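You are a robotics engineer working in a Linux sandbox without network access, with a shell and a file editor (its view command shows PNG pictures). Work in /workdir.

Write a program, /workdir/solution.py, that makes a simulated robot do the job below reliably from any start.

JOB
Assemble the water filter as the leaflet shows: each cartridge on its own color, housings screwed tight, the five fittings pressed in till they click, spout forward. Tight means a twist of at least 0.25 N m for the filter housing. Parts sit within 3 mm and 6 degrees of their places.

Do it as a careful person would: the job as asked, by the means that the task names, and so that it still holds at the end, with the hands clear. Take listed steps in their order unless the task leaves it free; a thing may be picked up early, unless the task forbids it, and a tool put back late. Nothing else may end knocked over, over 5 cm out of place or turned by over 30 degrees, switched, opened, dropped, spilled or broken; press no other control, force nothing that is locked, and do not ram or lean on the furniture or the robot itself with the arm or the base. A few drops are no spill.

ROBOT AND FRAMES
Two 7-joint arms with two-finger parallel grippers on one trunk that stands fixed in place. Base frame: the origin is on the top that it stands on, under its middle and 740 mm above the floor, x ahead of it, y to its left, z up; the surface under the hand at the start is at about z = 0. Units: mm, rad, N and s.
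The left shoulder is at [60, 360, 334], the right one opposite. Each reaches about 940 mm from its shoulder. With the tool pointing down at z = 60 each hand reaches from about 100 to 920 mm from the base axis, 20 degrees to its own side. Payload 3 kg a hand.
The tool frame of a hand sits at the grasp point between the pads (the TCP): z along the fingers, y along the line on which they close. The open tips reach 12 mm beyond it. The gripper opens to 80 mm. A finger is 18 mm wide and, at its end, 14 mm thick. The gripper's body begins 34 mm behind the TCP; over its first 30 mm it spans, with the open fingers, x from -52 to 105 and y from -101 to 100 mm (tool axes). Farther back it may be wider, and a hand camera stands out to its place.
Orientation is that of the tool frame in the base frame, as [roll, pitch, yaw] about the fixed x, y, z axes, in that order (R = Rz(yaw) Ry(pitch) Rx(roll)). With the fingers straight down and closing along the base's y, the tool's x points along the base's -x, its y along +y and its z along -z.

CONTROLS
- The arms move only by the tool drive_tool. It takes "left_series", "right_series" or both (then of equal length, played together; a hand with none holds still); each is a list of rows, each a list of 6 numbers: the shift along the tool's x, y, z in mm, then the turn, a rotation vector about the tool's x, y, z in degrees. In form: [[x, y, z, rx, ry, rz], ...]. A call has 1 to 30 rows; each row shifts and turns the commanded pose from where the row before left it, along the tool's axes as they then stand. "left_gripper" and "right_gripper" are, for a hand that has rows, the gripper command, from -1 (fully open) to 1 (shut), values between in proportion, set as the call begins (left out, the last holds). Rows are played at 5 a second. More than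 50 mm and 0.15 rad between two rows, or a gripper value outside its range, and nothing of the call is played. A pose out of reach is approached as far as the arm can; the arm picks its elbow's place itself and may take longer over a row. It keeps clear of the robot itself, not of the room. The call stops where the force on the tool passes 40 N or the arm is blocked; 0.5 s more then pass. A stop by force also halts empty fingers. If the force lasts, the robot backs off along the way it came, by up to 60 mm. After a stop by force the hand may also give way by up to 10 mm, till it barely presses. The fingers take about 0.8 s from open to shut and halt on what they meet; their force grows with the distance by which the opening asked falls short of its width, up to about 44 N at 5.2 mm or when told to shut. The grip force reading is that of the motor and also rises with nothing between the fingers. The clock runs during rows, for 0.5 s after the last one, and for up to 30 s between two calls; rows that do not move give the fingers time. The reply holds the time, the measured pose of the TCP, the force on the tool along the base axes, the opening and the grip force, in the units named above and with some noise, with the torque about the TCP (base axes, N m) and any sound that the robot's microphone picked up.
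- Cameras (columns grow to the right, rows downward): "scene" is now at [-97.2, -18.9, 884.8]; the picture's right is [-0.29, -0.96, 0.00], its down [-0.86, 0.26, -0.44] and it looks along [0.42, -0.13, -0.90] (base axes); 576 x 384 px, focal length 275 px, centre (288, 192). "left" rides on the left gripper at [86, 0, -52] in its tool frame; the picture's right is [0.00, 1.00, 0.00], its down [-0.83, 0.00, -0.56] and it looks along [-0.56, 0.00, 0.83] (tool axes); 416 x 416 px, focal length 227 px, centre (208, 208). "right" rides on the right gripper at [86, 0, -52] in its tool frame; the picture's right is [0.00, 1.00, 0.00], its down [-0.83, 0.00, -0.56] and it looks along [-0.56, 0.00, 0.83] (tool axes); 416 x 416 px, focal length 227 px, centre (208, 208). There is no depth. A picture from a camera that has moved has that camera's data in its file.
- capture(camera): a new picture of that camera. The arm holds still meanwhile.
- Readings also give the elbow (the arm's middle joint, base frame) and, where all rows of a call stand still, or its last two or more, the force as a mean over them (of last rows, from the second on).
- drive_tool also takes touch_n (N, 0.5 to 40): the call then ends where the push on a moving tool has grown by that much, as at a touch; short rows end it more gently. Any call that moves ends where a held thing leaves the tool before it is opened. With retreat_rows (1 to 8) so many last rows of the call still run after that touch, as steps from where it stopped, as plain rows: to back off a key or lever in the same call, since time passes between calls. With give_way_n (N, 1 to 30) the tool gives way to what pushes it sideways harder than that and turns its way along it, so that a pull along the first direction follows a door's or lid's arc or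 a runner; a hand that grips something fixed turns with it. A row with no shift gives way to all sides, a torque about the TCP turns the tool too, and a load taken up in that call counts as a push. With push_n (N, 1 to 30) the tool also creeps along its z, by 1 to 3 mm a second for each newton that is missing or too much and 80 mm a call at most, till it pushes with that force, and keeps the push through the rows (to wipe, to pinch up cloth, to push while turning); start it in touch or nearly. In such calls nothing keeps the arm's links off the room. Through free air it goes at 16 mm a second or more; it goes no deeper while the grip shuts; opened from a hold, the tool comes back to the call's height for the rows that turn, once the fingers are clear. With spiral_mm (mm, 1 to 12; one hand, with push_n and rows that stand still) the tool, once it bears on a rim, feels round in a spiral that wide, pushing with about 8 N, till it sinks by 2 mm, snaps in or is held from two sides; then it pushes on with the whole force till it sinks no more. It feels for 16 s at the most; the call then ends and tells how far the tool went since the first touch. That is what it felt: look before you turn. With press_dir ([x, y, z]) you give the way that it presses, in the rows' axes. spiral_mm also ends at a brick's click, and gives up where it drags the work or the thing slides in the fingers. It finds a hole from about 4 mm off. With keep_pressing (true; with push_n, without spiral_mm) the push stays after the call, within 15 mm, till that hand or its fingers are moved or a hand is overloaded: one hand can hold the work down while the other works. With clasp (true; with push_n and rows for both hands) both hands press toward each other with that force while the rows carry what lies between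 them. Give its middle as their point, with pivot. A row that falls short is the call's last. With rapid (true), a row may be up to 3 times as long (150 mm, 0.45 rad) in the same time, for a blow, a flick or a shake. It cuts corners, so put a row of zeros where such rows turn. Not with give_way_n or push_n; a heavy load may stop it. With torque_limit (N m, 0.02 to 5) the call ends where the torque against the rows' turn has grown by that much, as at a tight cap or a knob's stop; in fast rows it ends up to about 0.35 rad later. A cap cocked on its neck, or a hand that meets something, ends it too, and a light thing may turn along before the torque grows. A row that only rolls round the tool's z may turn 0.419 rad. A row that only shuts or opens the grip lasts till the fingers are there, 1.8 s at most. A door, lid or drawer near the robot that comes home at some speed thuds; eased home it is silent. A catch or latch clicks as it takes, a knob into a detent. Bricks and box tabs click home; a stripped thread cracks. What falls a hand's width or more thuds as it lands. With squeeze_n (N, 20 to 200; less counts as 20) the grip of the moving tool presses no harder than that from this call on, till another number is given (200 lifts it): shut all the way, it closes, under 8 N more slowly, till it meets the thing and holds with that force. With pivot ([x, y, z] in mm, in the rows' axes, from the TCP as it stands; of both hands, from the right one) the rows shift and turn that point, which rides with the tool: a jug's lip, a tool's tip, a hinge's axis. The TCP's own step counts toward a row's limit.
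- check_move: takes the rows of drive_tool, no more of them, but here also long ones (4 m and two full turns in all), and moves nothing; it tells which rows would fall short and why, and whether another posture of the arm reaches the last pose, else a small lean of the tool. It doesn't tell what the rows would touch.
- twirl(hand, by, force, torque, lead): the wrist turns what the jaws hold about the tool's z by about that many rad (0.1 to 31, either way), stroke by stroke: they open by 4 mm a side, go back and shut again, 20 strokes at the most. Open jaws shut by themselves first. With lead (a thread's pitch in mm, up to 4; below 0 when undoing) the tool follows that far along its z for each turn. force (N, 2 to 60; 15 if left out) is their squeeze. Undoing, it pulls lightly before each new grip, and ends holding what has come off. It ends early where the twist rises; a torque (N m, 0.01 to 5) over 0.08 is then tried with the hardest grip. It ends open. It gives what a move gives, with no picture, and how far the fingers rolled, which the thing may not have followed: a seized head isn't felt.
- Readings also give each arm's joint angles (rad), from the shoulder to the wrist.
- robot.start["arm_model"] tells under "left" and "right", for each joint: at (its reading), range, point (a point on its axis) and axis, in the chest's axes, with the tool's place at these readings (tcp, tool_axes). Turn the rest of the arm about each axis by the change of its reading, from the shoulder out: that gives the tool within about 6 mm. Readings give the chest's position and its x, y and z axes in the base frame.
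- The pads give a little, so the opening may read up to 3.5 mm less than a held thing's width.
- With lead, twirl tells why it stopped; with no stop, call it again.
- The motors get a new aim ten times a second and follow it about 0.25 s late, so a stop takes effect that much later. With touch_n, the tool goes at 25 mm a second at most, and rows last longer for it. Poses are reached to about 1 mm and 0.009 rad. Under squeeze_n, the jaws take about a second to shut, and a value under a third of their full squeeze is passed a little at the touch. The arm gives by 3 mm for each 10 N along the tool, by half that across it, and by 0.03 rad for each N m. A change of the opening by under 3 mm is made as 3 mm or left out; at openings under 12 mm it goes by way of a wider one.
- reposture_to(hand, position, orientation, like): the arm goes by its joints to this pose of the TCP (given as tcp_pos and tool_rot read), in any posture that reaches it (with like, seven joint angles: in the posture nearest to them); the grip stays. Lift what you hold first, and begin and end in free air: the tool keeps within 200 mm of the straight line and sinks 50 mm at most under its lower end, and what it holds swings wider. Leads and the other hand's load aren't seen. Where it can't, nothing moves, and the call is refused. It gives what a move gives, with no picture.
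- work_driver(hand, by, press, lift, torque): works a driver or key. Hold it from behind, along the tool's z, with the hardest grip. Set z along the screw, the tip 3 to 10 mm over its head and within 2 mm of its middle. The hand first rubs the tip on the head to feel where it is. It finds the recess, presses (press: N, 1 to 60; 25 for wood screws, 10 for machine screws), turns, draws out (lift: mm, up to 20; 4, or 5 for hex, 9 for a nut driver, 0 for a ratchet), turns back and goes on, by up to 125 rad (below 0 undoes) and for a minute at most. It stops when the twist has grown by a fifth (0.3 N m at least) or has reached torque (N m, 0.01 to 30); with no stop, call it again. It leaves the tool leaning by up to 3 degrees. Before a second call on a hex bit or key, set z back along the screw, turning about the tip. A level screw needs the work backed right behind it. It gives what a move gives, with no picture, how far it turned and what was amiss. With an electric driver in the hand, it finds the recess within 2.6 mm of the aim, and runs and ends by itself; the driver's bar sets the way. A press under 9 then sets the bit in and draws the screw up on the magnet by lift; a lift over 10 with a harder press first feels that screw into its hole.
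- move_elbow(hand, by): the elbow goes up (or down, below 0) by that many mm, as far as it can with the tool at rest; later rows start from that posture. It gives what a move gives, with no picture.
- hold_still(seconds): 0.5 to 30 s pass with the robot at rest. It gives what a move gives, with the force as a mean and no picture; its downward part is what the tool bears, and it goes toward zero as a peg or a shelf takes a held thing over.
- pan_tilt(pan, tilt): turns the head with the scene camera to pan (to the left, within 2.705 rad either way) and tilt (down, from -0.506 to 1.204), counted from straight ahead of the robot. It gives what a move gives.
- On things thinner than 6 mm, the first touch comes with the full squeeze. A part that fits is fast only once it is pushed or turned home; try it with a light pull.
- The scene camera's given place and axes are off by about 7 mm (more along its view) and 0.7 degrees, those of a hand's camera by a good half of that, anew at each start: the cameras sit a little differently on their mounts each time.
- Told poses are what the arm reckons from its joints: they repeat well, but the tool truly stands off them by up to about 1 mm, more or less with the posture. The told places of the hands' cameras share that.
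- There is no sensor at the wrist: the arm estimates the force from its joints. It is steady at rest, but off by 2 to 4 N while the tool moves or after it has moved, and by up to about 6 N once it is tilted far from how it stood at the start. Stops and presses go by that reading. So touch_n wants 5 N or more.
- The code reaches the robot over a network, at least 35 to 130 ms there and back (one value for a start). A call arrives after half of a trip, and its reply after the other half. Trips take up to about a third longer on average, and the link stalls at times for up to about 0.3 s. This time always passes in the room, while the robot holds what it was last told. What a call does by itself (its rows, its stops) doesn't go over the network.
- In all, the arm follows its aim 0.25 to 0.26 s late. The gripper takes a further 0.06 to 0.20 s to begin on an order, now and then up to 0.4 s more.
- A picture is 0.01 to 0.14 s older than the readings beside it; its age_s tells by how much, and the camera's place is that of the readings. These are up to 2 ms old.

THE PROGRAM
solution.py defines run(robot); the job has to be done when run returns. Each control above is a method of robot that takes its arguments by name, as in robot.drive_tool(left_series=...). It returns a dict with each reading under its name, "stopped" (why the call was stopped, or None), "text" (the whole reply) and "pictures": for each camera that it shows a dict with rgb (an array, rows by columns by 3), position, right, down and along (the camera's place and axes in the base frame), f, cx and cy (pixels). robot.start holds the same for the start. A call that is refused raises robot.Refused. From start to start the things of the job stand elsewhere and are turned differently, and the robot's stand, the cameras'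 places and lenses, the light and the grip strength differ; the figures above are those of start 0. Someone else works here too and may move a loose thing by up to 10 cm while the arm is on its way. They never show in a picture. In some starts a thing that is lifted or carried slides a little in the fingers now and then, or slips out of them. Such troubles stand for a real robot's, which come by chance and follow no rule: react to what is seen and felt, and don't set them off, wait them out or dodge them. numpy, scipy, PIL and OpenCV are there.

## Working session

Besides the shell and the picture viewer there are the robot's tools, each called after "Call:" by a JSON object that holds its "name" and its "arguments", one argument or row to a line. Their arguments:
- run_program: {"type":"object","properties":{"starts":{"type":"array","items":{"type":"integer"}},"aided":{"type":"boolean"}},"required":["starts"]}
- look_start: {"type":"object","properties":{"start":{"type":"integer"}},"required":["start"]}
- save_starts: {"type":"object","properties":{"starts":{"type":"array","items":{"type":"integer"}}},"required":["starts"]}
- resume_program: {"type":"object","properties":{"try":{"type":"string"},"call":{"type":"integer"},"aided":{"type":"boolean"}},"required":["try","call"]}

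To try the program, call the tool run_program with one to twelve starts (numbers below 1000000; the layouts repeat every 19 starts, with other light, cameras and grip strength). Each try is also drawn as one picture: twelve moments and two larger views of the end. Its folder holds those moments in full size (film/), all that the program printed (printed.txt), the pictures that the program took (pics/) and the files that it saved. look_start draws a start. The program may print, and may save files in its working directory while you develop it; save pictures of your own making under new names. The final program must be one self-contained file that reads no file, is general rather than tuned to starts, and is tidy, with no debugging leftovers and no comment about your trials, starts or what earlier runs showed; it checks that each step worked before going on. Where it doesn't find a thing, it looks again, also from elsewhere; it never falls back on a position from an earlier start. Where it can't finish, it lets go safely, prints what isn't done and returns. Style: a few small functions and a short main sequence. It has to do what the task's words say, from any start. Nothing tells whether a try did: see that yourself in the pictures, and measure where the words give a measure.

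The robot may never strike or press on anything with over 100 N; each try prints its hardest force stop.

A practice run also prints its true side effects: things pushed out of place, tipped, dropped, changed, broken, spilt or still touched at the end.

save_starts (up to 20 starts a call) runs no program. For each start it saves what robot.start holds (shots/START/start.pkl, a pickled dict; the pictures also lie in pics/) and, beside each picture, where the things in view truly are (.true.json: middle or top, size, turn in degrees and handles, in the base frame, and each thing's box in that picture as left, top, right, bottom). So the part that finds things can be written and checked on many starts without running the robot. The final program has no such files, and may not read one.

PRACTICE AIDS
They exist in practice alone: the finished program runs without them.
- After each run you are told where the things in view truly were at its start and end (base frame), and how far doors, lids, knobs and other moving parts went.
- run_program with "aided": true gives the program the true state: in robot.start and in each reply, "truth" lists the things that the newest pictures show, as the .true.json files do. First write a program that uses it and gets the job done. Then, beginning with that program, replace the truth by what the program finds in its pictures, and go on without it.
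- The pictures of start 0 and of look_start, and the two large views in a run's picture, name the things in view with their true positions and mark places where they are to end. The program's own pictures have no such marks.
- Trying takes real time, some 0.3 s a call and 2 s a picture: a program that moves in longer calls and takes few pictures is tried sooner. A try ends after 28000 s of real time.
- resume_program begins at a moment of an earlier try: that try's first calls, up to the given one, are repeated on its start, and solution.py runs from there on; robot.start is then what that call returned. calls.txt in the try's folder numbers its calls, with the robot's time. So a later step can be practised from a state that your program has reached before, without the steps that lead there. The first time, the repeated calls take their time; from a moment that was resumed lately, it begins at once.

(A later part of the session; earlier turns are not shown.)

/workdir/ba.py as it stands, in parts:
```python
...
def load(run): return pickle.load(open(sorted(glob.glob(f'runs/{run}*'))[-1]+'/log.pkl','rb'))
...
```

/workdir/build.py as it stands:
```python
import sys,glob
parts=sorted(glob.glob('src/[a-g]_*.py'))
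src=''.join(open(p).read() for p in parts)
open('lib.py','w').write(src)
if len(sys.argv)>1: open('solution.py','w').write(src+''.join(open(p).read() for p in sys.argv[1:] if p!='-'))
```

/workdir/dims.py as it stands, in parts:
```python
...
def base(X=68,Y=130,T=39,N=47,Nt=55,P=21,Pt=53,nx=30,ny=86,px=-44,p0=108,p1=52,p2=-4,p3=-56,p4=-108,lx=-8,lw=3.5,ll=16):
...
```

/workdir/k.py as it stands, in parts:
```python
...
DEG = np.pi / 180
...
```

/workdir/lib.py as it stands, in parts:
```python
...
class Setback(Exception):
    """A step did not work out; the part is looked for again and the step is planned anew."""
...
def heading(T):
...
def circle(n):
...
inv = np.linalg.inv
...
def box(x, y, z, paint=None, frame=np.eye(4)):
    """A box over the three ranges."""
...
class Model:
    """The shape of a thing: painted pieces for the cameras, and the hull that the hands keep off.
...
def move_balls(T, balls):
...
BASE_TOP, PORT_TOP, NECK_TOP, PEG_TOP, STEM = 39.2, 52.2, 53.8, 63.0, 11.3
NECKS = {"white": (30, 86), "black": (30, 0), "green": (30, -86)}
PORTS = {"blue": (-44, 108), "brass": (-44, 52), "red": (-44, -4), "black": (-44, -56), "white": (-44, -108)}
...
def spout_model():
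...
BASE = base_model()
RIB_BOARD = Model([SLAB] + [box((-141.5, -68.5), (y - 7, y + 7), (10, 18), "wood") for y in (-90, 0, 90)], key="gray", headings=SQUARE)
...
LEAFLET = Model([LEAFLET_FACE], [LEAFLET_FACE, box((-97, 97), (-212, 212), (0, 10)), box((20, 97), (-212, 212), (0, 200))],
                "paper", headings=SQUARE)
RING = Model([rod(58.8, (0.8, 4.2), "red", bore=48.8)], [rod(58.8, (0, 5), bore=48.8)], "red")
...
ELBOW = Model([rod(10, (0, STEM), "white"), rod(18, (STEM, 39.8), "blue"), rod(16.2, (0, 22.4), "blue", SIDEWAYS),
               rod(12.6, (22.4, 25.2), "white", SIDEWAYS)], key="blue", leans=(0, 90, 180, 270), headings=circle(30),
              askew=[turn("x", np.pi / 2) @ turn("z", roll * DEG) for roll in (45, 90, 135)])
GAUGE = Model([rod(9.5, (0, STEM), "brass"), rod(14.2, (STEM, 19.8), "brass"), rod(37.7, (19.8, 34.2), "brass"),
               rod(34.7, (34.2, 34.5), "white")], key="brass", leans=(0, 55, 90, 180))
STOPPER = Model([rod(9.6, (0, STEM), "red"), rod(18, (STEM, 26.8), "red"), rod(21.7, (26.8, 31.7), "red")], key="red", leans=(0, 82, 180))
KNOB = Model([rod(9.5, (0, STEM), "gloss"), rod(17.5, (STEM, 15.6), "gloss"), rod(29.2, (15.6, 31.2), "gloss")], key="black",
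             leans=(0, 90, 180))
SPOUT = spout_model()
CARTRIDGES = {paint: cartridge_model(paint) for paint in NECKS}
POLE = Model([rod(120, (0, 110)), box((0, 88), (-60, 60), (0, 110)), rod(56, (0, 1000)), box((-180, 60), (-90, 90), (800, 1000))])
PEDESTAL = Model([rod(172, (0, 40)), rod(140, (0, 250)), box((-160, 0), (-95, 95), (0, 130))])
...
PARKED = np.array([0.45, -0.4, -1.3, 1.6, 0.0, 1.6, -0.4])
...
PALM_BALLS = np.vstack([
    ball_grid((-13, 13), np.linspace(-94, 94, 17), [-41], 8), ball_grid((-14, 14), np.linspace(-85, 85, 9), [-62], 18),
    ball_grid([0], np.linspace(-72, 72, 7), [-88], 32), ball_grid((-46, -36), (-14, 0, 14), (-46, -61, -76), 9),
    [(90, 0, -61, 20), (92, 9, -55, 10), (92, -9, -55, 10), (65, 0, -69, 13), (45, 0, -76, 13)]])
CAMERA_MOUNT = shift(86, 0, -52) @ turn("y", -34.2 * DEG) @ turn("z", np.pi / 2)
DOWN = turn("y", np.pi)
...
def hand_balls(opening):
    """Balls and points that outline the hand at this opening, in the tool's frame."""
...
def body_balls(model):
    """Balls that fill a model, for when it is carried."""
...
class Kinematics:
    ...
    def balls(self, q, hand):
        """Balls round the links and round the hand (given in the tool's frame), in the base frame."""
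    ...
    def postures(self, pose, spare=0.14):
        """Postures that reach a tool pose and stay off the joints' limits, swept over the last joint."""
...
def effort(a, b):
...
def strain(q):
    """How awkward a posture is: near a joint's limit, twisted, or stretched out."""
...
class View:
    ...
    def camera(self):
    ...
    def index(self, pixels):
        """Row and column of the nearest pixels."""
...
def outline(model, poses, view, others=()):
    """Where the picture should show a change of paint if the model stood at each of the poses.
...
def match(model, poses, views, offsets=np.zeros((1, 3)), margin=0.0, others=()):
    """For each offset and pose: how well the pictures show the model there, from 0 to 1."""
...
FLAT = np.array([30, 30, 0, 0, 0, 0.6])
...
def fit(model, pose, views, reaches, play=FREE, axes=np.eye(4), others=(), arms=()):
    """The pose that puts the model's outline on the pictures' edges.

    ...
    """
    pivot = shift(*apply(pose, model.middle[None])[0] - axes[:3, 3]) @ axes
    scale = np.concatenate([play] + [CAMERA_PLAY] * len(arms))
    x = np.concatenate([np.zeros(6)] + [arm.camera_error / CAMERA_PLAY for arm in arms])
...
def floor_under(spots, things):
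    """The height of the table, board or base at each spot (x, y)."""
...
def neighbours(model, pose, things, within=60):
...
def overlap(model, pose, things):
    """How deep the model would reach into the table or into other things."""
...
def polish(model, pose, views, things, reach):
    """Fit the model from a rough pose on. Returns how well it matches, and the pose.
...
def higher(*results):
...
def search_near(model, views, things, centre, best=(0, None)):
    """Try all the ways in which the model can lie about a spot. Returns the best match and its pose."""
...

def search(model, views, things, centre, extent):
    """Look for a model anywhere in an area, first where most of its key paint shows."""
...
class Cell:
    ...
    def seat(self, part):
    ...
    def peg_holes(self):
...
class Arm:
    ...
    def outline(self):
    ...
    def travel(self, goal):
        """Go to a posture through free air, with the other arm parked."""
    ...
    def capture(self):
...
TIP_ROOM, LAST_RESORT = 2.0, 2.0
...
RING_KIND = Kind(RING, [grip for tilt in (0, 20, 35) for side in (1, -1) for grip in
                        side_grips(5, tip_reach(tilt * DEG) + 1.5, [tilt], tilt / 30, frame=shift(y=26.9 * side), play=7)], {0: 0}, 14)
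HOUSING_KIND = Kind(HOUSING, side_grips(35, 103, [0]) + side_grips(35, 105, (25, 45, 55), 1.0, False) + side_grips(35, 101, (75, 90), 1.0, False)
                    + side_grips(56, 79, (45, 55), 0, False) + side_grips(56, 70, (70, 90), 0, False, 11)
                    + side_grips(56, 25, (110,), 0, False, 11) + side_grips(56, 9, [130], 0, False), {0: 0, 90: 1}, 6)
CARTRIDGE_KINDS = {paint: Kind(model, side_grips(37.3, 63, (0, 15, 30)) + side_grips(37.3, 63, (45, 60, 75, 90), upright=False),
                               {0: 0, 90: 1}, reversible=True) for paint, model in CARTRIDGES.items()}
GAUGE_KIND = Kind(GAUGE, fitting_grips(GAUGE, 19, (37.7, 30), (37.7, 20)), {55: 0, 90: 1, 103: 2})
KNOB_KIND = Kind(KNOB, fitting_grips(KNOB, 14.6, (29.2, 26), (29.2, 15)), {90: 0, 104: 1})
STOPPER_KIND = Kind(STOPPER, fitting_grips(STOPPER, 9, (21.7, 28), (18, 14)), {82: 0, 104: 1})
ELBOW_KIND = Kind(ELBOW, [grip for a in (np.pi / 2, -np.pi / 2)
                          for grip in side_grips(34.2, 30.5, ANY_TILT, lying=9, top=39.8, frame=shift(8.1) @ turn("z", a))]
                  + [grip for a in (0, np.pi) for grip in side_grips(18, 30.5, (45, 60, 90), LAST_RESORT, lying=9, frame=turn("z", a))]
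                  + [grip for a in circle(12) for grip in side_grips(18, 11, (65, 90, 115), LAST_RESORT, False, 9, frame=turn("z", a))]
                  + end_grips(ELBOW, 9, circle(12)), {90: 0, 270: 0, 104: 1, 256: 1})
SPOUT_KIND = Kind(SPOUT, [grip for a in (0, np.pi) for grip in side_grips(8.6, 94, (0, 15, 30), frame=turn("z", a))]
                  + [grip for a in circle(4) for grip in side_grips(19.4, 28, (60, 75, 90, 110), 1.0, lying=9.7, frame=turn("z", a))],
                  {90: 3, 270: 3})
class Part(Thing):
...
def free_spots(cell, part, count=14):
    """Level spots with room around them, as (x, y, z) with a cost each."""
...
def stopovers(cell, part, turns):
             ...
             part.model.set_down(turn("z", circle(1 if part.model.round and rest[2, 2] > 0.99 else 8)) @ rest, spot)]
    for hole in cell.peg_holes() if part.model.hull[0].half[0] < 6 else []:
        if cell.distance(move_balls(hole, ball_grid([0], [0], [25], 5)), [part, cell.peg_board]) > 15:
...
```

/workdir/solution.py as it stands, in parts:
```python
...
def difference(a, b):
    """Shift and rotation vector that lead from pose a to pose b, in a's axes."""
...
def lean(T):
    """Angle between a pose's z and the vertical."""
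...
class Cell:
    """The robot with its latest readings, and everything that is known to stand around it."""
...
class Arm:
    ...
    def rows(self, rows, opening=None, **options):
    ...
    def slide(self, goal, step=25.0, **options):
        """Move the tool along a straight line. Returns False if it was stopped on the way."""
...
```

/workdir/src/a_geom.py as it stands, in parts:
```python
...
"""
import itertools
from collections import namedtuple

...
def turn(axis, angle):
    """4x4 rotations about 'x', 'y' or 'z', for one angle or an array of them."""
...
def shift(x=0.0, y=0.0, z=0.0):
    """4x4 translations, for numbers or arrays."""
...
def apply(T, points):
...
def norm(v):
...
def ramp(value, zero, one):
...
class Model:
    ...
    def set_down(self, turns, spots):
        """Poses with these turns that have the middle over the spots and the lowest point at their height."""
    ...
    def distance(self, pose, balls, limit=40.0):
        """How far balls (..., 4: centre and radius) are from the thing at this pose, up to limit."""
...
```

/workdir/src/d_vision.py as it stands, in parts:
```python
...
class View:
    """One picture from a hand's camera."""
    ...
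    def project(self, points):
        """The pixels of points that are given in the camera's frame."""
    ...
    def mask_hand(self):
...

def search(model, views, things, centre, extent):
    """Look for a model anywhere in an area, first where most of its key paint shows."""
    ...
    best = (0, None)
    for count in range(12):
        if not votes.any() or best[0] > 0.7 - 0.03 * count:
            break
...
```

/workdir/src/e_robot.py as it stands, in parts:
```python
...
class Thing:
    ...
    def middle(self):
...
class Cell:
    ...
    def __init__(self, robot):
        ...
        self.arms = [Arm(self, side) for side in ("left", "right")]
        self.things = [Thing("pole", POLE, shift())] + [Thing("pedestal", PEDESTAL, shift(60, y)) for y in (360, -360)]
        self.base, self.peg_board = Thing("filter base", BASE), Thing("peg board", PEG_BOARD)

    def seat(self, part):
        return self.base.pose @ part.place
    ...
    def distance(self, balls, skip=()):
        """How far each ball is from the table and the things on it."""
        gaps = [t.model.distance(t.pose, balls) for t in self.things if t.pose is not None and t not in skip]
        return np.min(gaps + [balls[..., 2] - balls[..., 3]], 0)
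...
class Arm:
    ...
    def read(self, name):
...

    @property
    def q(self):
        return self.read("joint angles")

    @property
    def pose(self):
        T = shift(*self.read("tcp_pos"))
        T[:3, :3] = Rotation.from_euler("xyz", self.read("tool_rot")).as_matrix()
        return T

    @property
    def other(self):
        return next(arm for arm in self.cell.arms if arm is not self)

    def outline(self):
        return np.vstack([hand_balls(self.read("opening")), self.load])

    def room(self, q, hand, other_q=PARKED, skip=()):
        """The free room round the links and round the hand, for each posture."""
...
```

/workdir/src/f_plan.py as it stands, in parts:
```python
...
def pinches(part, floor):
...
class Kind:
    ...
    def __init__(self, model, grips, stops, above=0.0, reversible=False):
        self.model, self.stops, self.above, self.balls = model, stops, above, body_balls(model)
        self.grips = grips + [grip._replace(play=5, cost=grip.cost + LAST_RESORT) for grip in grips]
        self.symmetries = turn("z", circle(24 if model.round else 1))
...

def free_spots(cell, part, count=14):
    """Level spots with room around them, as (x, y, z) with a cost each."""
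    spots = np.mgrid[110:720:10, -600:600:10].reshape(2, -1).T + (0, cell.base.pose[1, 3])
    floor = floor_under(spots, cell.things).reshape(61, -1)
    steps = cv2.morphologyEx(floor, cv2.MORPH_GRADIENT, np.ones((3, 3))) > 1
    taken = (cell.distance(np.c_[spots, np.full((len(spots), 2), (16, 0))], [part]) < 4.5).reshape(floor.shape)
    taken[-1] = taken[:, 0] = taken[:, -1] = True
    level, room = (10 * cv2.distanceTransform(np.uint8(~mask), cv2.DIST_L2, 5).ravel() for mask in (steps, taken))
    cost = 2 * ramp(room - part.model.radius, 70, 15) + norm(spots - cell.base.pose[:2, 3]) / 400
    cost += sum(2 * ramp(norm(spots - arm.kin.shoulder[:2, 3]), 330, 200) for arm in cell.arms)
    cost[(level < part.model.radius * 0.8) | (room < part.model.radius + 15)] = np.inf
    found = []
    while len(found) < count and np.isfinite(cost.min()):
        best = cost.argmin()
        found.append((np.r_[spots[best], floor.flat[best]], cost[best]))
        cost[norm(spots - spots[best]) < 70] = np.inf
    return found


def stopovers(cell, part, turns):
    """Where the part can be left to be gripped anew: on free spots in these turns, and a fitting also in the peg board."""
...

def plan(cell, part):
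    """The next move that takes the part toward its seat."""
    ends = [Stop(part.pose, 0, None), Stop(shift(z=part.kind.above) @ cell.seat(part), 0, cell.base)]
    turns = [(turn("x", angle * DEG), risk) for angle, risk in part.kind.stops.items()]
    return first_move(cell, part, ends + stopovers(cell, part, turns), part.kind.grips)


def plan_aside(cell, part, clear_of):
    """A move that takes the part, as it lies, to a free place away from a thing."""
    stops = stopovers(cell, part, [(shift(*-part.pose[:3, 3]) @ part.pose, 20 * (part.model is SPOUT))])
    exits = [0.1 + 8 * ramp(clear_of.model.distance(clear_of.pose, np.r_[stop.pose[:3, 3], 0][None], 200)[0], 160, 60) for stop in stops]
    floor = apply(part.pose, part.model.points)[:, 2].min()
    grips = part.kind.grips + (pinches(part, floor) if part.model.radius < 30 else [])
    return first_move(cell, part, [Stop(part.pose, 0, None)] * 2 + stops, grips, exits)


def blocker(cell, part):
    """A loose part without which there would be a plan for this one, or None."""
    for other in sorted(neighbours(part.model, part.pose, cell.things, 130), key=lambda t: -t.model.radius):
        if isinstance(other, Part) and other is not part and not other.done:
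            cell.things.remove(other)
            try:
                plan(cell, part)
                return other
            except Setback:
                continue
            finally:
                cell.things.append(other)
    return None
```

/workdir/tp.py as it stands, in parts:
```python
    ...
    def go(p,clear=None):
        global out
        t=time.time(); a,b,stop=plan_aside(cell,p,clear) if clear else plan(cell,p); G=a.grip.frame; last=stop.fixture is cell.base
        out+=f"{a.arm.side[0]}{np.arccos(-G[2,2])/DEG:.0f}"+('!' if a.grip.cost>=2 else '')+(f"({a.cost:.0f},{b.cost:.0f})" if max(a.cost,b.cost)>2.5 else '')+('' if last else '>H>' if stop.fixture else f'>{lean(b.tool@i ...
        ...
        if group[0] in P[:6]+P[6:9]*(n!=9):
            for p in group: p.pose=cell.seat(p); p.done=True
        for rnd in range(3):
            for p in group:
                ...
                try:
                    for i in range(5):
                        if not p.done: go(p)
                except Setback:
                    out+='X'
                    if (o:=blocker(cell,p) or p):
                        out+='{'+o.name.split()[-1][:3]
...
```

```bash
cd /workdir && export OMP_NUM_THREADS=1 && cat > t.py <<'E'
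from tp import *
cell,P=setup(7)
for p in P[:11]: p.pose=cell.seat(p); p.done=True
p=P[11]; table(cell,p,p.pose)
sp=free_spots(cell,p); print([(s.round(),round(c,1)) for s,c in sp[:5]])
table(cell,p,p.model.set_down(turn('x',np.pi),sp[0][0]))
for a in (0,2,4): table(cell,p,p.model.set_down(turn('z',a)@turn('x',104*DEG),sp[0][0]))
E
python3 t.py | cut -c1-400
```

```text
  flush stopper [ 165. -147.   32.] [ 0. -0. -1.] left 149/22:rise 135/22:link8 149/22:rise 130/18:link2
  flush stopper [ 165. -147.   32.] [ 0. -0. -1.] right 149/22:rise 135/22:rise 149/22:rise 130/18:rise
[(array([460., 151.,   0.]), np.float64(0.4)), (array([460.,  81.,   0.]), np.float64(0.4)), (array([460., 221.,   0.]), np.float64(0.4)), (array([150.,  41.,   0.]), np.float64(0.5)), (array([460.,  11.,   0.]), np.float64(0.5))]
  flush stopper [460. 151.  32.] [ 0. -0. -1.] left 149/22:OK0.3 135/22:leaflet-2 149/22:base-2 130/18:leaflet-7
  flush stopper [460. 151.  32.] [ 0. -0. -1.] right 149/22:OK0.3 135/22:leaflet-2 149/22:base-2 130/18:leaflet-7
  flush stopper [460. 166.  18.] [ 0.  -1.  -0.2] left 135/22:housing-4 110/22:housing-7 90/22:housing-4 75/22:OK3.0 60/22:base-8 75/22:link3 90/22:housing-4 110/22:housing-7 135/22:housing-4 149/22:base-6 130/18:housing-4 110/18:housing-6 90/18:housing-6 75/18:housing-4 60/18:base-4 75/18:housing-4 90/18:housing-6 110/18:housing-6 130/18:housing-4 90/32:OK0.3 90/32:OK1.1 90/32:housing-5 90/32:hou
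  flush stopper [460. 166.  18.] [ 0.  -1.  -0.2] right 135/22:housing-4 110/22:housing-7 90/22:housing-4 75/22:link3 60/22:base-8 75/22:OK4.2 90/22:housing-4 110/22:housing-7 135/22:housing-4 149/22:base-6 130/18:housing-4 110/18:housing-6 90/18:housing-6 75/18:housing-4 60/18:base-4 75/18:housing-4 90/18:housing-6 110/18:housing-6 130/18:housing-4 90/32:OK0.4 90/32:rise 90/32:housing-5 90/32:hou
  flush stopper [446. 144.  18.] [ 0.9  0.4 -0.2] left 135/22:base-30 110/22:rise 90/22:OK0.0 75/22:OK0.6 60/22:leaflet-6 75/22:leaflet-20 90/22:leaflet-14 110/22:OK1.6 135/22:link-8 149/22:housing-8 130/18:base-21 110/18:OK0.4 90/18:OK0.0 75/18:OK0.0 60/18:link6 75/18:leaflet-20 90/18:leaflet-2 110/18:OK0.4 130/18:OK2.3 90/32:leaflet-4 90/32:leaflet-5 90/32:leaflet-4 90/32:leaflet-5
  flush stopper [446. 144.  18.] [ 0.9  0.4 -0.2] right 135/22:base-30 110/22:OK1.9 90/22:OK0.0 75/22:OK1.1 60/22:leaflet-6 75/22:leaflet-20 90/22:leaflet-14 110/22:OK2.0 135/22:link-10 149/22:housing-8 130/18:base-21 110/18:OK1.4 90/18:OK0.0 75/18:OK0.1 60/18:ik 75/18:leaflet-20 90/18:leaflet-2 110/18:OK1.4 130/18:link10 90/32:leaflet-4 90/32:leaflet-5 90/32:leaflet-4 90/32:leaflet-5
  flush stopper [472. 141.  18.] [-0.7  0.6 -0.2] left 135/22:leaflet-8 110/22:OK0.3 90/22:link-3 75/22:housing-20 60/22:housing-38 75/22:base-24 90/22:housing-9 110/22:OK0.5 135/22:OK0.7 149/22:leaflet-4 130/18:leaflet-3 110/18:OK0.2 90/18:rise 75/18:housing-7 60/18:housing-15 75/18:base-14 90/18:OK2.5 110/18:OK0.0 130/18:OK0.0 90/32:base-7 90/32:base-6 90/32:base-7 90/32:base-6
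  flush stopper [472. 141.  18.] [-0.7  0.6 -0.2] right 135/22:leaflet-8 110/22:OK0.6 90/22:rise 75/22:housing-20 60/22:housing-38 75/22:base-24 90/22:housing-9 110/22:OK0.6 135/22:OK0.0 149/22:leaflet-4 130/18:leaflet-3 110/18:OK0.0 90/18:OK1.6 75/18:housing-7 60/18:housing-15 75/18:base-14 90/18:link8 110/18:OK0.0 130/18:OK0.0 90/32:base-7 90/32:base-6 90/32:base-7 90/32:base-6
```

```bash
cd /workdir && export OMP_NUM_THREADS=1 && python3 - <<'E'
p='/workdir/src/f_plan.py'; s=open(p).read()
a=s.index("def free_spots(");b=s.index("def stopovers(")
s=s[:a]+'''def free_spots(cell, part, count=14):
    """Level spots with room for the part and for a hand, as (x, y, z) with a cost each."""
    spots = np.mgrid[110:720:10, -590:600:10].reshape(2, -1).T + (0, cell.base.pose[1, 3])
    floor = floor_under(spots, cell.things).reshape(61, -1)
    steps = cv2.morphologyEx(floor, cv2.MORPH_GRADIENT, np.ones((3, 3))) > 1
    low, tall = ((cell.distance(np.c_[spots, np.full((len(spots), 2), (z, 0))], [part]) < gap).reshape(floor.shape) for z, gap in ((16, 4.5), (80, 9)))
    low[-1] = low[:, 0] = low[:, -1] = True
    level, room, hand_room = (10 * cv2.distanceTransform(np.uint8(~mask), cv2.DIST_L2, 5).ravel() for mask in (steps, low, tall))
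    cost = 2 * ramp(room - part.model.radius, 70, 15) + 3 * ramp(hand_room, 190, 80) + norm(spots - cell.base.pose[:2, 3]) / 400
    cost += sum(2 * ramp(norm(spots - arm.kin.shoulder[:2, 3]), 330, 200) for arm in cell.arms)
    cost[(level < 0.8 * part.model.radius + 8) | (room < part.model.radius + 15)] = np.inf
    found = []
    while len(found) < count and np.isfinite(cost.min()):
        best = cost.argmin()
        found.append((np.r_[spots[best], floor.flat[best]], cost[best]))
        cost[norm(spots - spots[best]) < 70] = np.inf
    return found


'''+s[b:]
a=s.index("def plan(")
s=s[:a]+'''def plan(cell, part):
    """The next move that takes the part toward its seat."""
    ends = [Stop(part.pose, 0, None), Stop(shift(z=part.kind.above) @ cell.seat(part), 0, cell.base)]
    return first_move(cell, part, ends + stopovers(cell, part, part.kind.stops), part.kind.grips)


def plan_aside(cell, part, space):
    """A move that takes the part out of a space (given as balls) to a free place."""
    stops = stopovers(cell, part, part.kind.stops if part.model is SPOUT else [(shift(*-part.pose[:3, 3]) @ part.pose, 0)])
    gaps = np.array([part.model.distance(stop.pose, space).min() for stop in stops])
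    floor = apply(part.pose, part.model.points)[:, 2].min()
    grips = part.kind.grips + (pinches(part, floor) if part.model.radius < 30 else [])
    return first_move(cell, part, [Stop(part.pose, 0, None)] * 2 + stops, grips, (gaps > 12) * (0.1 + 4 * ramp(gaps, 40, 12)))


def space_of(hold):
    """Balls round the arm and the hand as they come down to a hold."""
    links, hand = hold.arm.kin.balls(hold.q, hand_balls(hold.grip.width + hold.grip.play))
    return np.vstack([np.vstack([links, hand]) - (0, 0, drop, 0) for drop in np.linspace(0, hold.rise, 4)])


def next_move(cell, part):
    """The part to move next for this one's sake, and the move: its own plan if there is one, else a move that makes room."""
    try:
        return part, plan(cell, part)
    except Setback:
        pass
    for other in sorted(neighbours(part.model, part.pose, cell.things, 130), key=lambda thing: -thing.model.radius):
        if isinstance(other, Part) and other is not part and not other.done:
            with contextlib.suppress(Setback):
                with cell.supposing({other: None}):
                    start, end, _ = plan(cell, part)
                return other, plan_aside(cell, other, np.vstack([space_of(start), space_of(end)]))
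    return part, plan_aside(cell, part, np.r_[part.middle(), 40][None])
'''
s=s.replace('''        self.model, self.stops, self.above, self.balls = model, stops, above, body_balls(model)
''','''        self.model, self.above, self.balls = model, above, body_balls(model)
        self.stops = [(turn("x", angle * DEG), risk) for angle, risk in stops.items()]
''')
open(p,'w').write(s)
p='/workdir/src/a_geom.py'; s=open(p).read()
s=s.replace("import itertools\n","import contextlib\nimport itertools\n")
open(p,'w').write(s)
p='/workdir/src/e_robot.py'; s=open(p).read()
s=s.replace('''        self.things = [Thing("pole"''','''        self.all = [Thing("pole"''')
s=s.replace('''    def seat(self, part):''','''    @property
    def things(self):
        """The things whose places are known."""
        return [thing for thing in self.all if thing.pose is not None]

    @contextlib.contextmanager
    def supposing(self, poses):
        """Take things to be at other poses for a while."""
        real = {thing: thing.pose for thing in poses}
        try:
            for thing, pose in poses.items():
                thing.pose = pose
            yield
        finally:
            for thing, pose in real.items():
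                thing.pose = pose

    def seat(self, part):''')
s=s.replace("for t in self.things if t.pose is not None and t not in skip]","for t in self.things if t not in skip]")
open(p,'w').write(s)
s=open('tp.py').read()
s=s.replace("cell.things.append","cell.all.append")
s=s.replace("a,b,stop=plan_aside(cell,p,clear) if clear else plan(cell,p);","o=p; p,(a,b,stop)=next_move(cell,p); out+='{spo}'*(o is not p);")
a=s.index("                    out+='X'\n"); b=s.index("        for p in group:\n            if not p.done: out+=' FAIL'")
s=s[:a]+"                    out+='X'\n"+s[b:]
s=s.replace("range(5):","range(6):")
open('tp.py','w').write(s)
E
python3 build.py; (timeout 570 python3 tp.py 0 7 4 11 >v/o1 2>&1 & timeout 570 python3 tp.py 15 17 1 > v/o2 2>&1; wait; cat v/o1 v/o2)
```

```text
0 38s  elb:{spo}r60>90>[6s]r90!>90>r45>H>[7s]r60! gau:r10 sto:r90!(4,1)>82>r45(0,4) kno:r60>H>l10[5s] spo:r60>H>l15
7 59s  elb:l90>90>l60>H>r10 gau:r60 sto:l180!>180>[38s]l135>104>l45 kno:r20 spo:l15
4 22s  elb:l90>90>r60>H>l20 gau:r149(4,1)>103>r60 sto:r45(3,1) kno:l32 spo:l0
11 45s  elb:l110>90>[10s]r60>H>[18s]l10>H>r45! gau:l32[6s] sto:r45(3,2) kno:r20 spo:r60
15 68s  elb:r111!>91>r45>90>[17s]r60>H>[20s]r10(3,2) gau:l10[5s] sto:{spo}r60>90>[7s]r90!>82>l60 kno:l20 spo:r60>H>l0
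17 28s  elb:r90!>90>r60>H>l20 gau:r75>55>l20 sto:r90!(3,1)>82>l60 kno:r135>104>r60(0,5) spo:r15(1,3)
1 22s  elb:l90>90>l60>H>r10 gau:r32 sto:r130!>82>r60 kno:r32 spo:l15
```

```bash
cd /workdir && ls runs/007_start0 runs/003_start9; head -c 600 runs/003_start9/calls.txt; python3 - <<'E'
import pickle
s=pickle.load(open('shots/0/start.pkl','rb')); print(list(s)); 
E
grep -h -i "click\|sound\|heard" runs/00[2-7]*/printed.txt | cut -c1-330 | head -8; sed -n 1,40p src/exp_lib.py | cut -c1-220
```

```text
runs/003_start9:
pics

runs/007_start0:
calls.txt
film
film.png
log.pkl
pics
printed.txt
solution.py
['stopped', 'text', 'time', 'left_tcp_pos', 'left_tool_rot', 'left_ft_force', 'left_wrist_torque', 'left_opening', 'left_grasp_force', 'left_joint angles', 'left_elbow', 'right_tcp_pos', 'right_tool_rot', 'right_ft_force', 'right_wrist_torque', 'right_opening', 'right_grasp_force', 'right_joint angles', 'right_elbow', 'chest position', 'chest axes', 'head pan, tilt', 'pictures', 'arm_model']
import numpy as np, json, pickle, time, cv2
from scipy.spatial.transform import Rotation as Rot
np.set_printoptions(precision=2,suppress=True,linewidth=170)
def rot(ax,deg):
    if isinstance(ax,str): ax=np.eye(3)['xyz'.index(ax)]
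    return Rot.from_rotvec(np.radians(deg)*np.asarray(ax,float)).as_matrix()
def Rdown(yaw=0.,tilt=0.):
    "yaw: direction away from the camera side; tilt>0: camera up"
    return rot('z',yaw)@np.diag([-1.,1,-1])@rot('y',tilt)*1 if False else rot('z',yaw)@rot('y',tilt)@np.diag([-1.,1,-1])
class Bot:
    def __init__(s,robot):
        s.robot=robot; s.r=robot.start; s.cmd={h:s.pose(h) for h in('left','right')}; s.truth={}; s.n=0; s.log=[]
        s.note(robot.start)
    def note(s,r):
        s.lt=r.get('truth')
        if s.lt:
            s.truth={}
            for t in s.lt: s.truth.setdefault(t['name'],[]).append(t)
    def pose(s,h):
        return np.array(s.r[h+'_tcp_pos']),Rot.from_euler('xyz',s.r[h+'_tool_rot']).as_matrix()
    def call(s,name,h,show=False,**kw):
        t=time.time()
        s.r=getattr(s.robot,name)(**kw); s.note(s.r); s.n+=1
        r=s.r
        extra=[l for l in r['text'].split('\n') if not l.startswith(('left','right','time','chest','head','stops so'))]
        if show or extra: print(s.n,name,'t',r['time'],h,r[h+'_tcp_pos'],'F',r[h+'_ft_force'],'T',r[h+'_wrist_torque'],'op',r[h+'_opening'],r[h+'_grasp_force'],'q',r[h+'_joint angles'],extra,'real %.1f'%(time.time()-t))
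        if name!='drive_tool' or r['stopped'] or any(k in kw for k in('push_n','give_way_n')): s.cmd[h]=s.pose(h)
        return r
    def move(s,h,p=None,R=None,step=45,grip=None,show=False,still=1,**kw):
        p0,R0=s.cmd[h]; p=p0 if p is None else np.array(p,float); R=R0 if R is None else R
        rv=Rot.from_matrix(R0.T@R).as_rotvec()
        n=int(max(1,np.ceil(np.linalg.norm(p-p0)/step),np.ceil(np.linalg.norm(rv)/.14)))
        rows=[]
        for i in range(n):
            Ri=R0@Rot.from_rotvec(rv*i/n).as_matrix()
            rows.append([float(v) for v in list(Ri.T@(p-p0)/n)+list(np.degrees(rv/n))])
        rows+= [[0]*6]*still
        if grip is not None: kw[h+'_gripper']=1-grip/40
        s.cmd[h]=(p,R)
        while rows:head: cannot open 'runs/003_start9/calls.txt' for reading: No such file or directory
```

```bash
cd /workdir && export OMP_NUM_THREADS=1
python3 - <<'E'
p='/workdir/src/d_vision.py'; s=open(p).read()
s=s.replace('''def search(model, views''','''def search_at(model, views, things, places):
    """Try the model upright at each of a few places, in any heading."""
    poses = np.array([place @ turn("z", a) for place in places for a in circle(1 if model.round else 24)])
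    pose = poses[match(model, poses, views, margin=2.5)[0].argmax()]
    near = neighbours(model, pose, things)
    pose = fit(model, pose, views, (4, 2, 1), (3, 3, 3, 0, 0, 0.3), others=near)
    return match(model, pose[None], views, others=near)[0, 0], pose


def search(model, views''')
s=s.replace("    scale = np.concatenate([play]","    play = np.array(play)\n    scale = np.concatenate([play]")
open(p,'w').write(s)
p='/workdir/src/f_plan.py'; s=open(p).read()
s=s.replace("for hole in cell.peg_holes() if part.model.hull[0].half[0] < 6 else []:","for hole in cell.peg_holes() if part.model in FITTINGS else []:")
open(p,'w').write(s)
p='/workdir/src/b_models.py'; s=open(p).read()
s=s.replace("SPOUT = spout_model()\n","SPOUT = spout_model()\nFITTINGS = (ELBOW, GAUGE, STOPPER, KNOB, SPOUT)\n")
open(p,'w').write(s)
E
cat > src/g_look.py <<'E'
# ---------------------------------------------------------------- finding things

def camera_pose(point, yaw, slant, distance):
    """The tool pose from which the hand's camera looks at a point, at a slant from the vertical."""
    return shift(*point) @ turn("z", yaw) @ turn("y", np.pi - slant) @ turn("z", np.pi / 2) @ shift(z=-distance) @ inv(CAMERA_MOUNT)


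def take_picture(cell, choices):
    """Take a picture from the best of some (cost, arm, tool pose) that is free and in reach."""
    options = []
    for cost, arm, tool in sorted(choices, key=lambda choice: choice[0])[:150]:
        q = arm.kin.postures(tool, 0.15)
        costs = cost + strain(q) + effort(q, arm.q) / 2 + (effort(arm.other.q, PARKED) > 0.4)
        options += [(costs[i], arm, q[i]) for i in np.argsort(costs)[:12:4]]
    free = (option for option in sorted(options, key=lambda option: option[0]) if min(option[1].room(option[2], option[1].outline())) > 22)
    for _, arm, q in itertools.islice(free, 0, 16, 4):
        with contextlib.suppress(Setback):
            arm.travel(q)
            return arm.capture()
    raise Setback("there is no free place to look from")


def look(cell, thing, distance, slants, arms=None):
    """Pictures of a thing from different sides, one for each slant (in degrees)."""
    point, views = thing.middle(), []
    for wanted in slants:
        choices = []
        for yaw, off, further in itertools.product(circle(12), (0, -15, -30), (0, 60)):
            tool = camera_pose(point, yaw, (wanted + off) * DEG, distance + further)
            if cell.distance(move_balls(tool, PALM_BALLS[::3])).min() > 22:
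                ray = (tool @ CAMERA_MOUNT)[:3, 3] - point
                sight = cell.distance(np.c_[point + np.linspace(0.07, 1, 24)[:, None] * ray, np.zeros(24)], [thing]).min()
                alike = sum(ramp(-ray @ view.camera[:3, 2] / norm(ray), 0.5, 1) for view in views)
                choices += [(5 * ramp(sight, 10, -2) + 6 * alike - off / 12 + further / 60, arm, tool) for arm in arms or cell.arms]
        views.append(take_picture(cell, choices))
    return views


def survey(cell):
    """Pictures of the whole table from high up."""
    views = []
    for arm in sorted(cell.arms, key=lambda arm: -effort(arm.q, PARKED)):
        for y in np.sign(arm.kin.shoulder[1, 3]) * np.array([80, 300, 520]):
            choices = [(abs(yaw) + up / 50, arm, camera_pose((415, y, 0), yaw, 13 * DEG, 480 + up)) for yaw in (0, -0.5, 0.5) for up in (0, 50)]
            views.append(take_picture(cell, choices))
    return views


def best_place(cell, thing, views, extent=None):
    """How well and where the pictures show a thing: near its last place or, with extent, anywhere that far round it."""
    model, others = thing.model, [other for other in cell.things if other is not thing]
    centre = thing.middle() if thing.pose is not None else np.array([390, 0 if cell.base.pose is None else cell.base.pose[1, 3]])
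    best = (0, None)
    if model in FITTINGS:
        score, pose = search_at(model, views, others, cell.peg_holes() + [cell.seat(thing)])
        best = (1.1 * score, pose) if overlap(model, pose, [t for t in others if isinstance(t, Part)]) < 3 else best
    if extent:
        best = search(model, views, others, centre, extent, best)
    elif norm(centre[:2] - (best[1][:2, 3] if best[0] > FOUND else np.inf)) > 40 or model is not SPOUT:
        best = search_near(model, views, others, centre, higher(best, polish(model, thing.pose, views, others, 4)))
    return best


def locate(cell, thing):
    """Find a thing anew and closely: where it was, else round about, else anywhere on the table."""
    radius = thing.model.radius
    for extent in (None, (170, 170), (400, 1200)):
        if extent:
            views = look(cell, thing, 330 + radius, (20, 20)) if extent[0] < 200 else survey(cell)
            score, pose = best_place(cell, thing, views, extent)
            thing.pose = pose if score > FOUND else thing.pose
        if thing.pose is not None and (not extent or score > FOUND):
            views = look(cell, thing, 125 + 1.2 * radius, (50, 50, 35)[:3 if radius < 30 else 2])
            score, pose = best_place(cell, thing, views)
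            if score > FOUND:
                thing.pose, thing.views = upright_frame(thing.model, pose), views
                return
    raise Setback("it was not found")


def take_stock(cell, parts):
    """Find everything on the table, and calibrate the hands' cameras on the filter base."""
    unseen = Thing("unseen things", Model([box((150, 760), (-700, 700), (0, 140)), box((480, 760), (-450, 450), (0, 262))]))
    furniture = [cell.base, cell.peg_board, Thing("rib board", RIB_BOARD), Thing("leaflet", LEAFLET)]
    cell.all += [unseen] + furniture + parts
    with cell.supposing({unseen: shift()}):
        views = survey(cell)
    for thing in furniture + sorted(parts, key=lambda part: -part.model.radius * (part.model is not SPOUT)):
        score, pose = best_place(cell, thing, views, (330, 640))
        thing.pose = pose if score > FOUND else None
        if thing in furniture and thing.pose is None:
            raise Setback(f"the {thing.name} was not found")
    for arm in cell.arms:
        views += look(cell, cell.base, 240, (40, 40, 40), [arm])
    cell.base.pose = fit(BASE, cell.base.pose, views, (10, 6, 3, 2, 1, 1), FLAT, others=neighbours(BASE, cell.base.pose, parts_found(parts)), arms=cell.arms)
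E
cat > t.py <<'E'
from lib import *
a=camera_pose((1,2,3),.5,.3,200); b=shift(1,2,3)@turn('z',.5)@turn('y',34.2*DEG-.3)@DOWN@turn('y',-34.2*DEG)@turn('z',np.pi/2)@shift(z=-200)@inv(CAMERA_MOUNT); print(np.abs(a-b).max())
E
python3 build.py && python3 t.py
```

```text
7.105427357601002e-15
```

```bash
cd /workdir && export OMP_NUM_THREADS=1 && python3 - <<'E'
p='/workdir/src/g_look.py'; s=open(p).read()
a=s.index("def best_place(")
s=s[:a]+'''def best_place(cell, thing, views, extent=None):
    """How well and where the pictures show a thing: near its last place or, with extent, anywhere that far round it."""
    model, others = thing.model, [other for other in cell.things if other is not thing]
    centre = thing.middle() if thing.pose is not None else np.array([390, 0 if cell.base.pose is None else cell.base.pose[1, 3]])
    best = (0, None)
    if isinstance(thing, Part):
        places = [cell.seat(thing)] + (cell.peg_holes() if model in FITTINGS else [])
        places = [place for place in places if (extent or norm(place[:2, 3] - centre[:2]) < model.radius)
                  and overlap(model, place, [other for other in others if isinstance(other, Part)]) < 3]
        if places:
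            score, pose = search_at(model, views, others, places)
            best = (score + 0.2 * (model is SPOUT and score > FOUND), pose)
    if extent:
        return search(model, views, others, centre, extent, best)
    return search_near(model, views, others, centre, higher(best, polish(model, thing.pose, views, others, 4)))


def locate(cell, thing):
    """Find a thing anew and closely: where it was, else round about, else anywhere on the table."""
    radius = thing.model.radius
    for extent in (None, (170, 170), (400, 1200)):
        if extent and (thing.pose is not None or extent[0] > 200):
            views = look(cell, thing, 330 + radius, (20, 20)) if extent[0] < 200 else survey(cell)
            score, pose = best_place(cell, thing, views, extent)
            if score < FOUND:
                continue
            thing.pose = pose
        if thing.pose is not None:
            views = look(cell, thing, 125 + 1.2 * radius, (50, 50, 35)[:3 if radius < 30 else 2])
            score, pose = best_place(cell, thing, views)
            if score > FOUND:
                thing.pose, thing.views = squared(thing.model, pose), views
                return
    raise Setback("it was not found")


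def squared(model, pose):
    """The same pose of a round model, turned about its axis so that its y is level."""
    return pose @ turn("z", np.arctan2(pose[2, 1], pose[2, 0])) if model.round and np.sin(lean(pose)) > 0.05 else pose


def take_stock(cell, parts):
    """Find everything on the table, and calibrate the hands' cameras on the filter base."""
    unseen = Thing("unseen things", Model([box((150, 760), (-700, 700), (0, 140)), box((480, 760), (-450, 450), (0, 262))]))
    furniture = [cell.base, cell.peg_board, Thing("rib board", RIB_BOARD), Thing("leaflet", LEAFLET)]
    cell.all += [unseen] + furniture + parts
    with cell.supposing({unseen: shift()}):
        views = survey(cell)
    for thing in furniture + sorted(parts, key=lambda part: -part.model.radius * (part.model is not SPOUT)):
        score, pose = best_place(cell, thing, views, (330, 640))
        thing.pose = pose if score > FOUND else None
        if thing in furniture and thing.pose is None:
            raise Setback(f"the {thing.name} was not found")
        if thing is cell.base:
            with cell.supposing({unseen: shift()}):
                close = [view for arm in cell.arms for view in look(cell, thing, 260, (40, 40, 40), [arm])]
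            thing.pose = fit(BASE, pose, views + close, (10, 6, 3, 2, 1, 1), FLAT, arms=cell.arms)
            for view in views:
                view.mask_hand()
'''
s=s.replace("def camera_pose(","FOUND = 0.2         # the least match at which a thing counts as seen\n\n\ndef camera_pose(")
open(p,'w').write(s)
p='/workdir/src/d_vision.py'; s=open(p).read()
s=s.replace("def search(model, views, things, centre, extent):","def search(model, views, things, centre, extent, best=(0, None)):").replace('''    best = (0, None)
    for count in range(12):
        if not votes.any() or best[0] > 0.7 - 0.03 * count:''','''    for count in range(12):
        if not votes.any() or best[0] > 0.6 - 0.04 * count:''')
open(p,'w').write(s)
E
cat > src/h_handle.py <<'E'
# ---------------------------------------------------------------- handling the parts

def raised(pose, height):
    return shift(z=height) @ pose


def downward(arm):
    return (-arm.pose[2, :3]).tolist()


def lower(arm, goal, gentle=8.0):
    """Go straight down to a pose, the last stretch slowly, and stop at a touch. Returns the height still to go."""
    if arm.slide(raised(goal, gentle), touch_n=12):
        arm.slide(goal, 1.5, touch_n=7)
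    return arm.pose[2, 3] - goal[2, 3]


def refit(cell, thing, views, play, axes=np.eye(4), reaches=(5, 3, 1.5, 1)):
    """Fit a thing from its known pose on. Returns how well the last view shows it there, and the pose."""
    others = [other for other in neighbours(thing.model, thing.pose, cell.things) if other is not thing]
    pose = fit(thing.model, thing.pose, views, reaches, play, axes, others)
    return match(thing.model, pose[None], views[-1:], others=others)[0, 0], pose


def pick(cell, part, hold):
    """Grip a part and lift it."""
    arm, grip = hold.arm, hold.grip
    arm.grip(min(grip.width + grip.play, 80))
    arm.travel(hold.q)
    view = arm.capture()
    score, pose = refit(cell, part, [view], (30, 30, 0, 0, 0, 0))
    if score < FOUND / 2 or norm(pose[:3, 3] - part.pose[:3, 3]) > 8:
        raise Setback("it is no longer where it was seen")
    tool = pose @ inv(part.pose) @ hold.tool
    arm.slide(raised(tool, hold.rise - 10))
    if lower(arm, tool) > 3:
        raise Setback("the hand met something on its way down")
    arm.grip(0)
    if abs(arm.read("opening") - grip.width + 1) > 5 and grip.cost < 2 * LAST_RESORT or arm.read("opening") < 1.5:
        raise Setback("the fingers did not close on it")
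    arm.load = move_balls(inv(grip.frame), part.kind.balls)
    part.pose, part.views = None, []
    arm.slide(raised(tool, hold.rise))


def carry(cell, part, hold, stop):
    """Take the held part to above a stop. Returns the tool pose that puts it there."""
    arm = hold.arm
    arm.travel(hold.q)
    view = arm.capture()
    part.pose = arm.pose @ inv(hold.grip.frame)
    score, pose = refit(cell, part, [view], (3, 0, 3, 0, 0.05, 0), arm.pose)
    part.pose = pose
    goal = hold.tool @ inv(hold.grip.frame)
    if stop.fixture:
        score, seen = refit(cell, stop.fixture, [view], (30, 30, 0, 0, 0, 0.1))
        goal = seen @ inv(stop.fixture.pose) @ goal
    return goal @ inv(pose) @ arm.pose
E
cat > x_debug.py <<'E'


# ================================================================ development harness
import sys, time, pickle, traceback
np.set_printoptions(precision=1, suppress=True, linewidth=200)
class Spy:
    def __init__(s, robot): s.r=robot; s.start=robot.start; s.Refused=robot.Refused; s.n=0; s.truth=robot.start.get('truth') or []; s.t=0; s.last=robot.start
    def __getattr__(s, name):
        def f(**k):
            s.n+=1
            try: r=getattr(s.r,name)(**k)
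            except s.Refused as e: print('  #%d %s REFUSED %s'%(s.n,name,str(e)[:150])); raise
            if r.get('truth'): s.truth=r['truth']
            if name=='capture': s.pic=r['pictures'][k['camera']]; return r
            s.t=r.get('time',s.t); s.last=r
            extra=[l for l in r['text'].split('\n') if l and not l.startswith(('left','right','time','chest','head','stops so'))]
            h=k.get('hand') or ('left' if 'left_series' in k else 'right')
            if name!='check_move' and (extra or VERBOSE[0] and name!='reposture_to'): print('  #%d t%.0f %s'%(s.n,s.t,name[:5]),h[0],np.array(r[h+'_tcp_pos']),'F',np.array(r[h+'_ft_force']).round(),'op',r[h+'_opening'],' '.join(extra)[:260])
            return r
        return f
VERBOSE=[0]; SPY=[]; PICS=[]
def true_of(thing, pose=None):
    pose=thing.pose if pose is None else pose
    c=[t for t in SPY[0].truth if t['name']==thing.name or thing.name in t['name']]
    if not c or pose is None: return 'no truth'
    m=apply(pose,thing.model.middle[None])[0]; t=min(c,key=lambda t:norm(m-t['centre']))
    return 'at %s lean %.0f err %s true tilt %s'%(m.round(),lean(pose)/DEG,m-t['centre'],t['tilt'])
_View=View.__init__
def _init(s,picture,arm): _View(s,picture,arm); s.rgb=picture['rgb']; s.n=SPY[0].n; s.pic=picture
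View.__init__=_init
def snap(view,items,tag):
    k=2; im=cv2.resize(view.rgb[...,::-1],None,fx=k,fy=k,interpolation=cv2.INTER_CUBIC)
    for m,T in items:
        if T is None: continue
        l=outline(m,T[None],view); uv=view.project(apply(inv(view.camera)@T,l.points[0]))[l.weight[0]>0]
        for p in (uv+.5)*k-.5: cv2.circle(im,tuple(int(x) for x in np.clip(p,-9999,9999)*8),8,(255,0,255),-1,cv2.LINE_AA,3)
    im=np.ascontiguousarray(im[::-1,::-1]); cv2.putText(im,f'{view.n} {tag}',(5,25),0,.9,(0,255,255),2); cv2.imwrite(f'v{view.n:04d}.jpg',im,[1,85])
def dump(name,cell,thing,views,**k):
    pickle.dump(dict(name=thing.name,pose=thing.pose,things=[(t.name,t.pose,getattr(t,'done',0),t is thing) for t in cell.all],truth=SPY[0].truth,
        views=[(v.pic,v.arm.side,v.tool,v.opening) for v in views],ce=[a.camera_error for a in cell.arms],**k),open(f'{name}{SPY[0].n:04d}.pkl','wb'))
_best=best_place
def best_place(cell,thing,views,extent=None):
    t=time.process_time(); s,P=_best(cell,thing,views,extent)
    print(' #%d see %s %s %.2f'%(SPY[0].n,thing.name,extent or '',s),true_of(thing,P) if P is not None and len(views)!=6 else '' if P is None else P[:3,3].round(),'cpu %.0f'%(time.process_time()-t))
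    if len(views)<6:
        dump('b',cell,thing,views,extent=extent,result=P)
        for v in views: snap(v,[(thing.model,P)],thing.name)
    return s,P
_refit=refit; ITEMS={}
def refit(cell,thing,views,*a,**k):
    s,P=_refit(cell,thing,views,*a,**k); d=difference(thing.pose,P)
    print(' #%d refit %s %.2f moved %s %.1fdeg;'%(SPY[0].n,thing.name,s,P[:3,3]-thing.pose[:3,3],norm(d[3:])/DEG),true_of(thing,P))
    ITEMS.setdefault(views[-1].n,[]).append((thing.model,P)); snap(views[-1],ITEMS[views[-1].n],thing.name); dump('r'+thing.name[-4:],cell,thing,views,result=P)
    return s,P
_next=next_move
def next_move(cell,part):
    t=time.process_time(); o,(a,b,stop)=_next(cell,part); G=a.grip.frame
    print(' #%d t%.0f PLAN %s%s: %s tilt %.0f w%.0f/%.0f cost %.1f,%.1f,%.1f rise %.0f,%.0f -> %s %s lean %.0f cpu %.0f'%(SPY[0].n,SPY[0].t,o.name,'' if o is part else ' (for %s)'%part.name,a.arm.side,np.arccos(-G[2,2])/DEG*np.sign(G[2,0]+1e-6),
        a.grip.width,a.grip.play,a.grip.cost,a.cost,b.cost,a.rise,b.rise,stop.fixture and stop.fixture.name,stop.pose[:3,3].round(),lean(stop.pose)/DEG,time.process_time()-t))
    return o,(a,b,stop)
_sb=Setback.__init__
def _sbi(s,*a):
    Exception.__init__(s,*a)
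    if 'no way of gripping' not in a[0]: print('  #%d SETBACK'%SPY[0].n,a[0][:120])
Setback.__init__=_sbi
_run=run
def run(robot):
    real=sys.stdout; sys.stdout=open('out.txt','w',buffering=1); SPY.append(Spy(robot)); t=time.time()
    try: _run(SPY[0])
    except Exception: traceback.print_exc(file=sys.stdout); print('CRASH',file=real)
    print('END t%.0f real %.0f cpu %.0f'%(SPY[0].t,time.time()-t,time.process_time())); sys.stdout=real
    L=open('out.txt').read().split('\n'); print(L[-2],'setbacks',sum('SETBACK' in l for l in L),[l for l in L if l.startswith('Not done')])
E
cat > e4.py <<'E'
def parts_list():
    P=[Part('seal ring',RING_KIND,shift(*at,BASE_TOP)) for at in NECKS.values()]
    P+=[Part(n+' cartridge',CARTRIDGE_KINDS[p],shift(*NECKS[p],BASE_TOP)) for n,p in(('sediment','white'),('carbon','black'),('mineral','green'))]
    P+=[Part('filter housing',HOUSING_KIND,shift(*at,44.5)) for at in NECKS.values()]
    for n,k,p,a in(('inlet elbow',ELBOW_KIND,'blue',90),('pressure gauge',GAUGE_KIND,'brass',0),('flush stopper',STOPPER_KIND,'red',0),('tap knob',KNOB_KIND,'black',0),('filter spout',SPOUT_KIND,'white',0)):
        P.append(Part(n,k,shift(*PORTS[p],PORT_TOP-STEM)@turn('z',a*DEG)))
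    return P
def run(robot):
    cell=Cell(robot); P=parts_list(); take_stock(cell,P); print([a.camera_error*(1,1,1,57,57,57) for a in cell.arms]); VERBOSE[0]=1
    G=RING_KIND.grips
    for p in [P[0],P[1],P[2],P[10],P[12],P[11],P[9],P[13]]:
      if p.model is RING: RING_KIND.grips=[g for g in G if g.play>5 and abs(np.arccos(-g.frame[2,2])/DEG-(0,0,20)[P.index(p)])<1]
      for i in range(3):
        arm=None
        try:
            locate(cell,p); o,(a,b,stop)=next_move(cell,p); arm=a.arm
            pick(cell,o,a); tool=carry(cell,o,b,stop); held=inv(arm.pose)@o.pose
            arm.slide(raised(tool,b.rise-10))
            if o.model is RING:
                lower(arm,raised(tool,-4)); snap(arm.capture(),[],'down'); print(true_of(o,arm.pose@held))
            elif stop.fixture:
                lower(arm,raised(tool,14),3); snap(arm.capture(),[],'rim'); print(true_of(o,arm.pose@held))
                arm.rows(np.zeros((5,6)),push_n=25 if stop.fixture is cell.base else 9,spiral_mm=5,press_dir=downward(arm))
                print('togo',arm.pose[:3,3]-tool[:3,3]); snap(arm.capture(),[],'pushed'); print(true_of(o,arm.pose@held))
            else: print('togo',lower(arm,raised(tool,-2)))
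            o.pose=tool@held; arm.grip(a.grip.width+a.grip.play); arm.load=arm.load[:0]
            arm.slide(raised(arm.pose,b.rise)); snap(arm.capture(),[],'after'); print(true_of(o))
            if stop.fixture is cell.base:
                o.done=True; o.pose=cell.seat(o); break
        except Setback:
            if arm: arm.load=arm.load[:0]; arm.grip(arm.read('opening')+12); arm.slide(raised(arm.pose,40))
E
sed -i "s/\[a-g\]_/[a-i]_/" build.py; python3 build.py e4.py x_debug.py && python3 -m pyflakes solution.py 2>/dev/null | head
```

```text
(no output)
```

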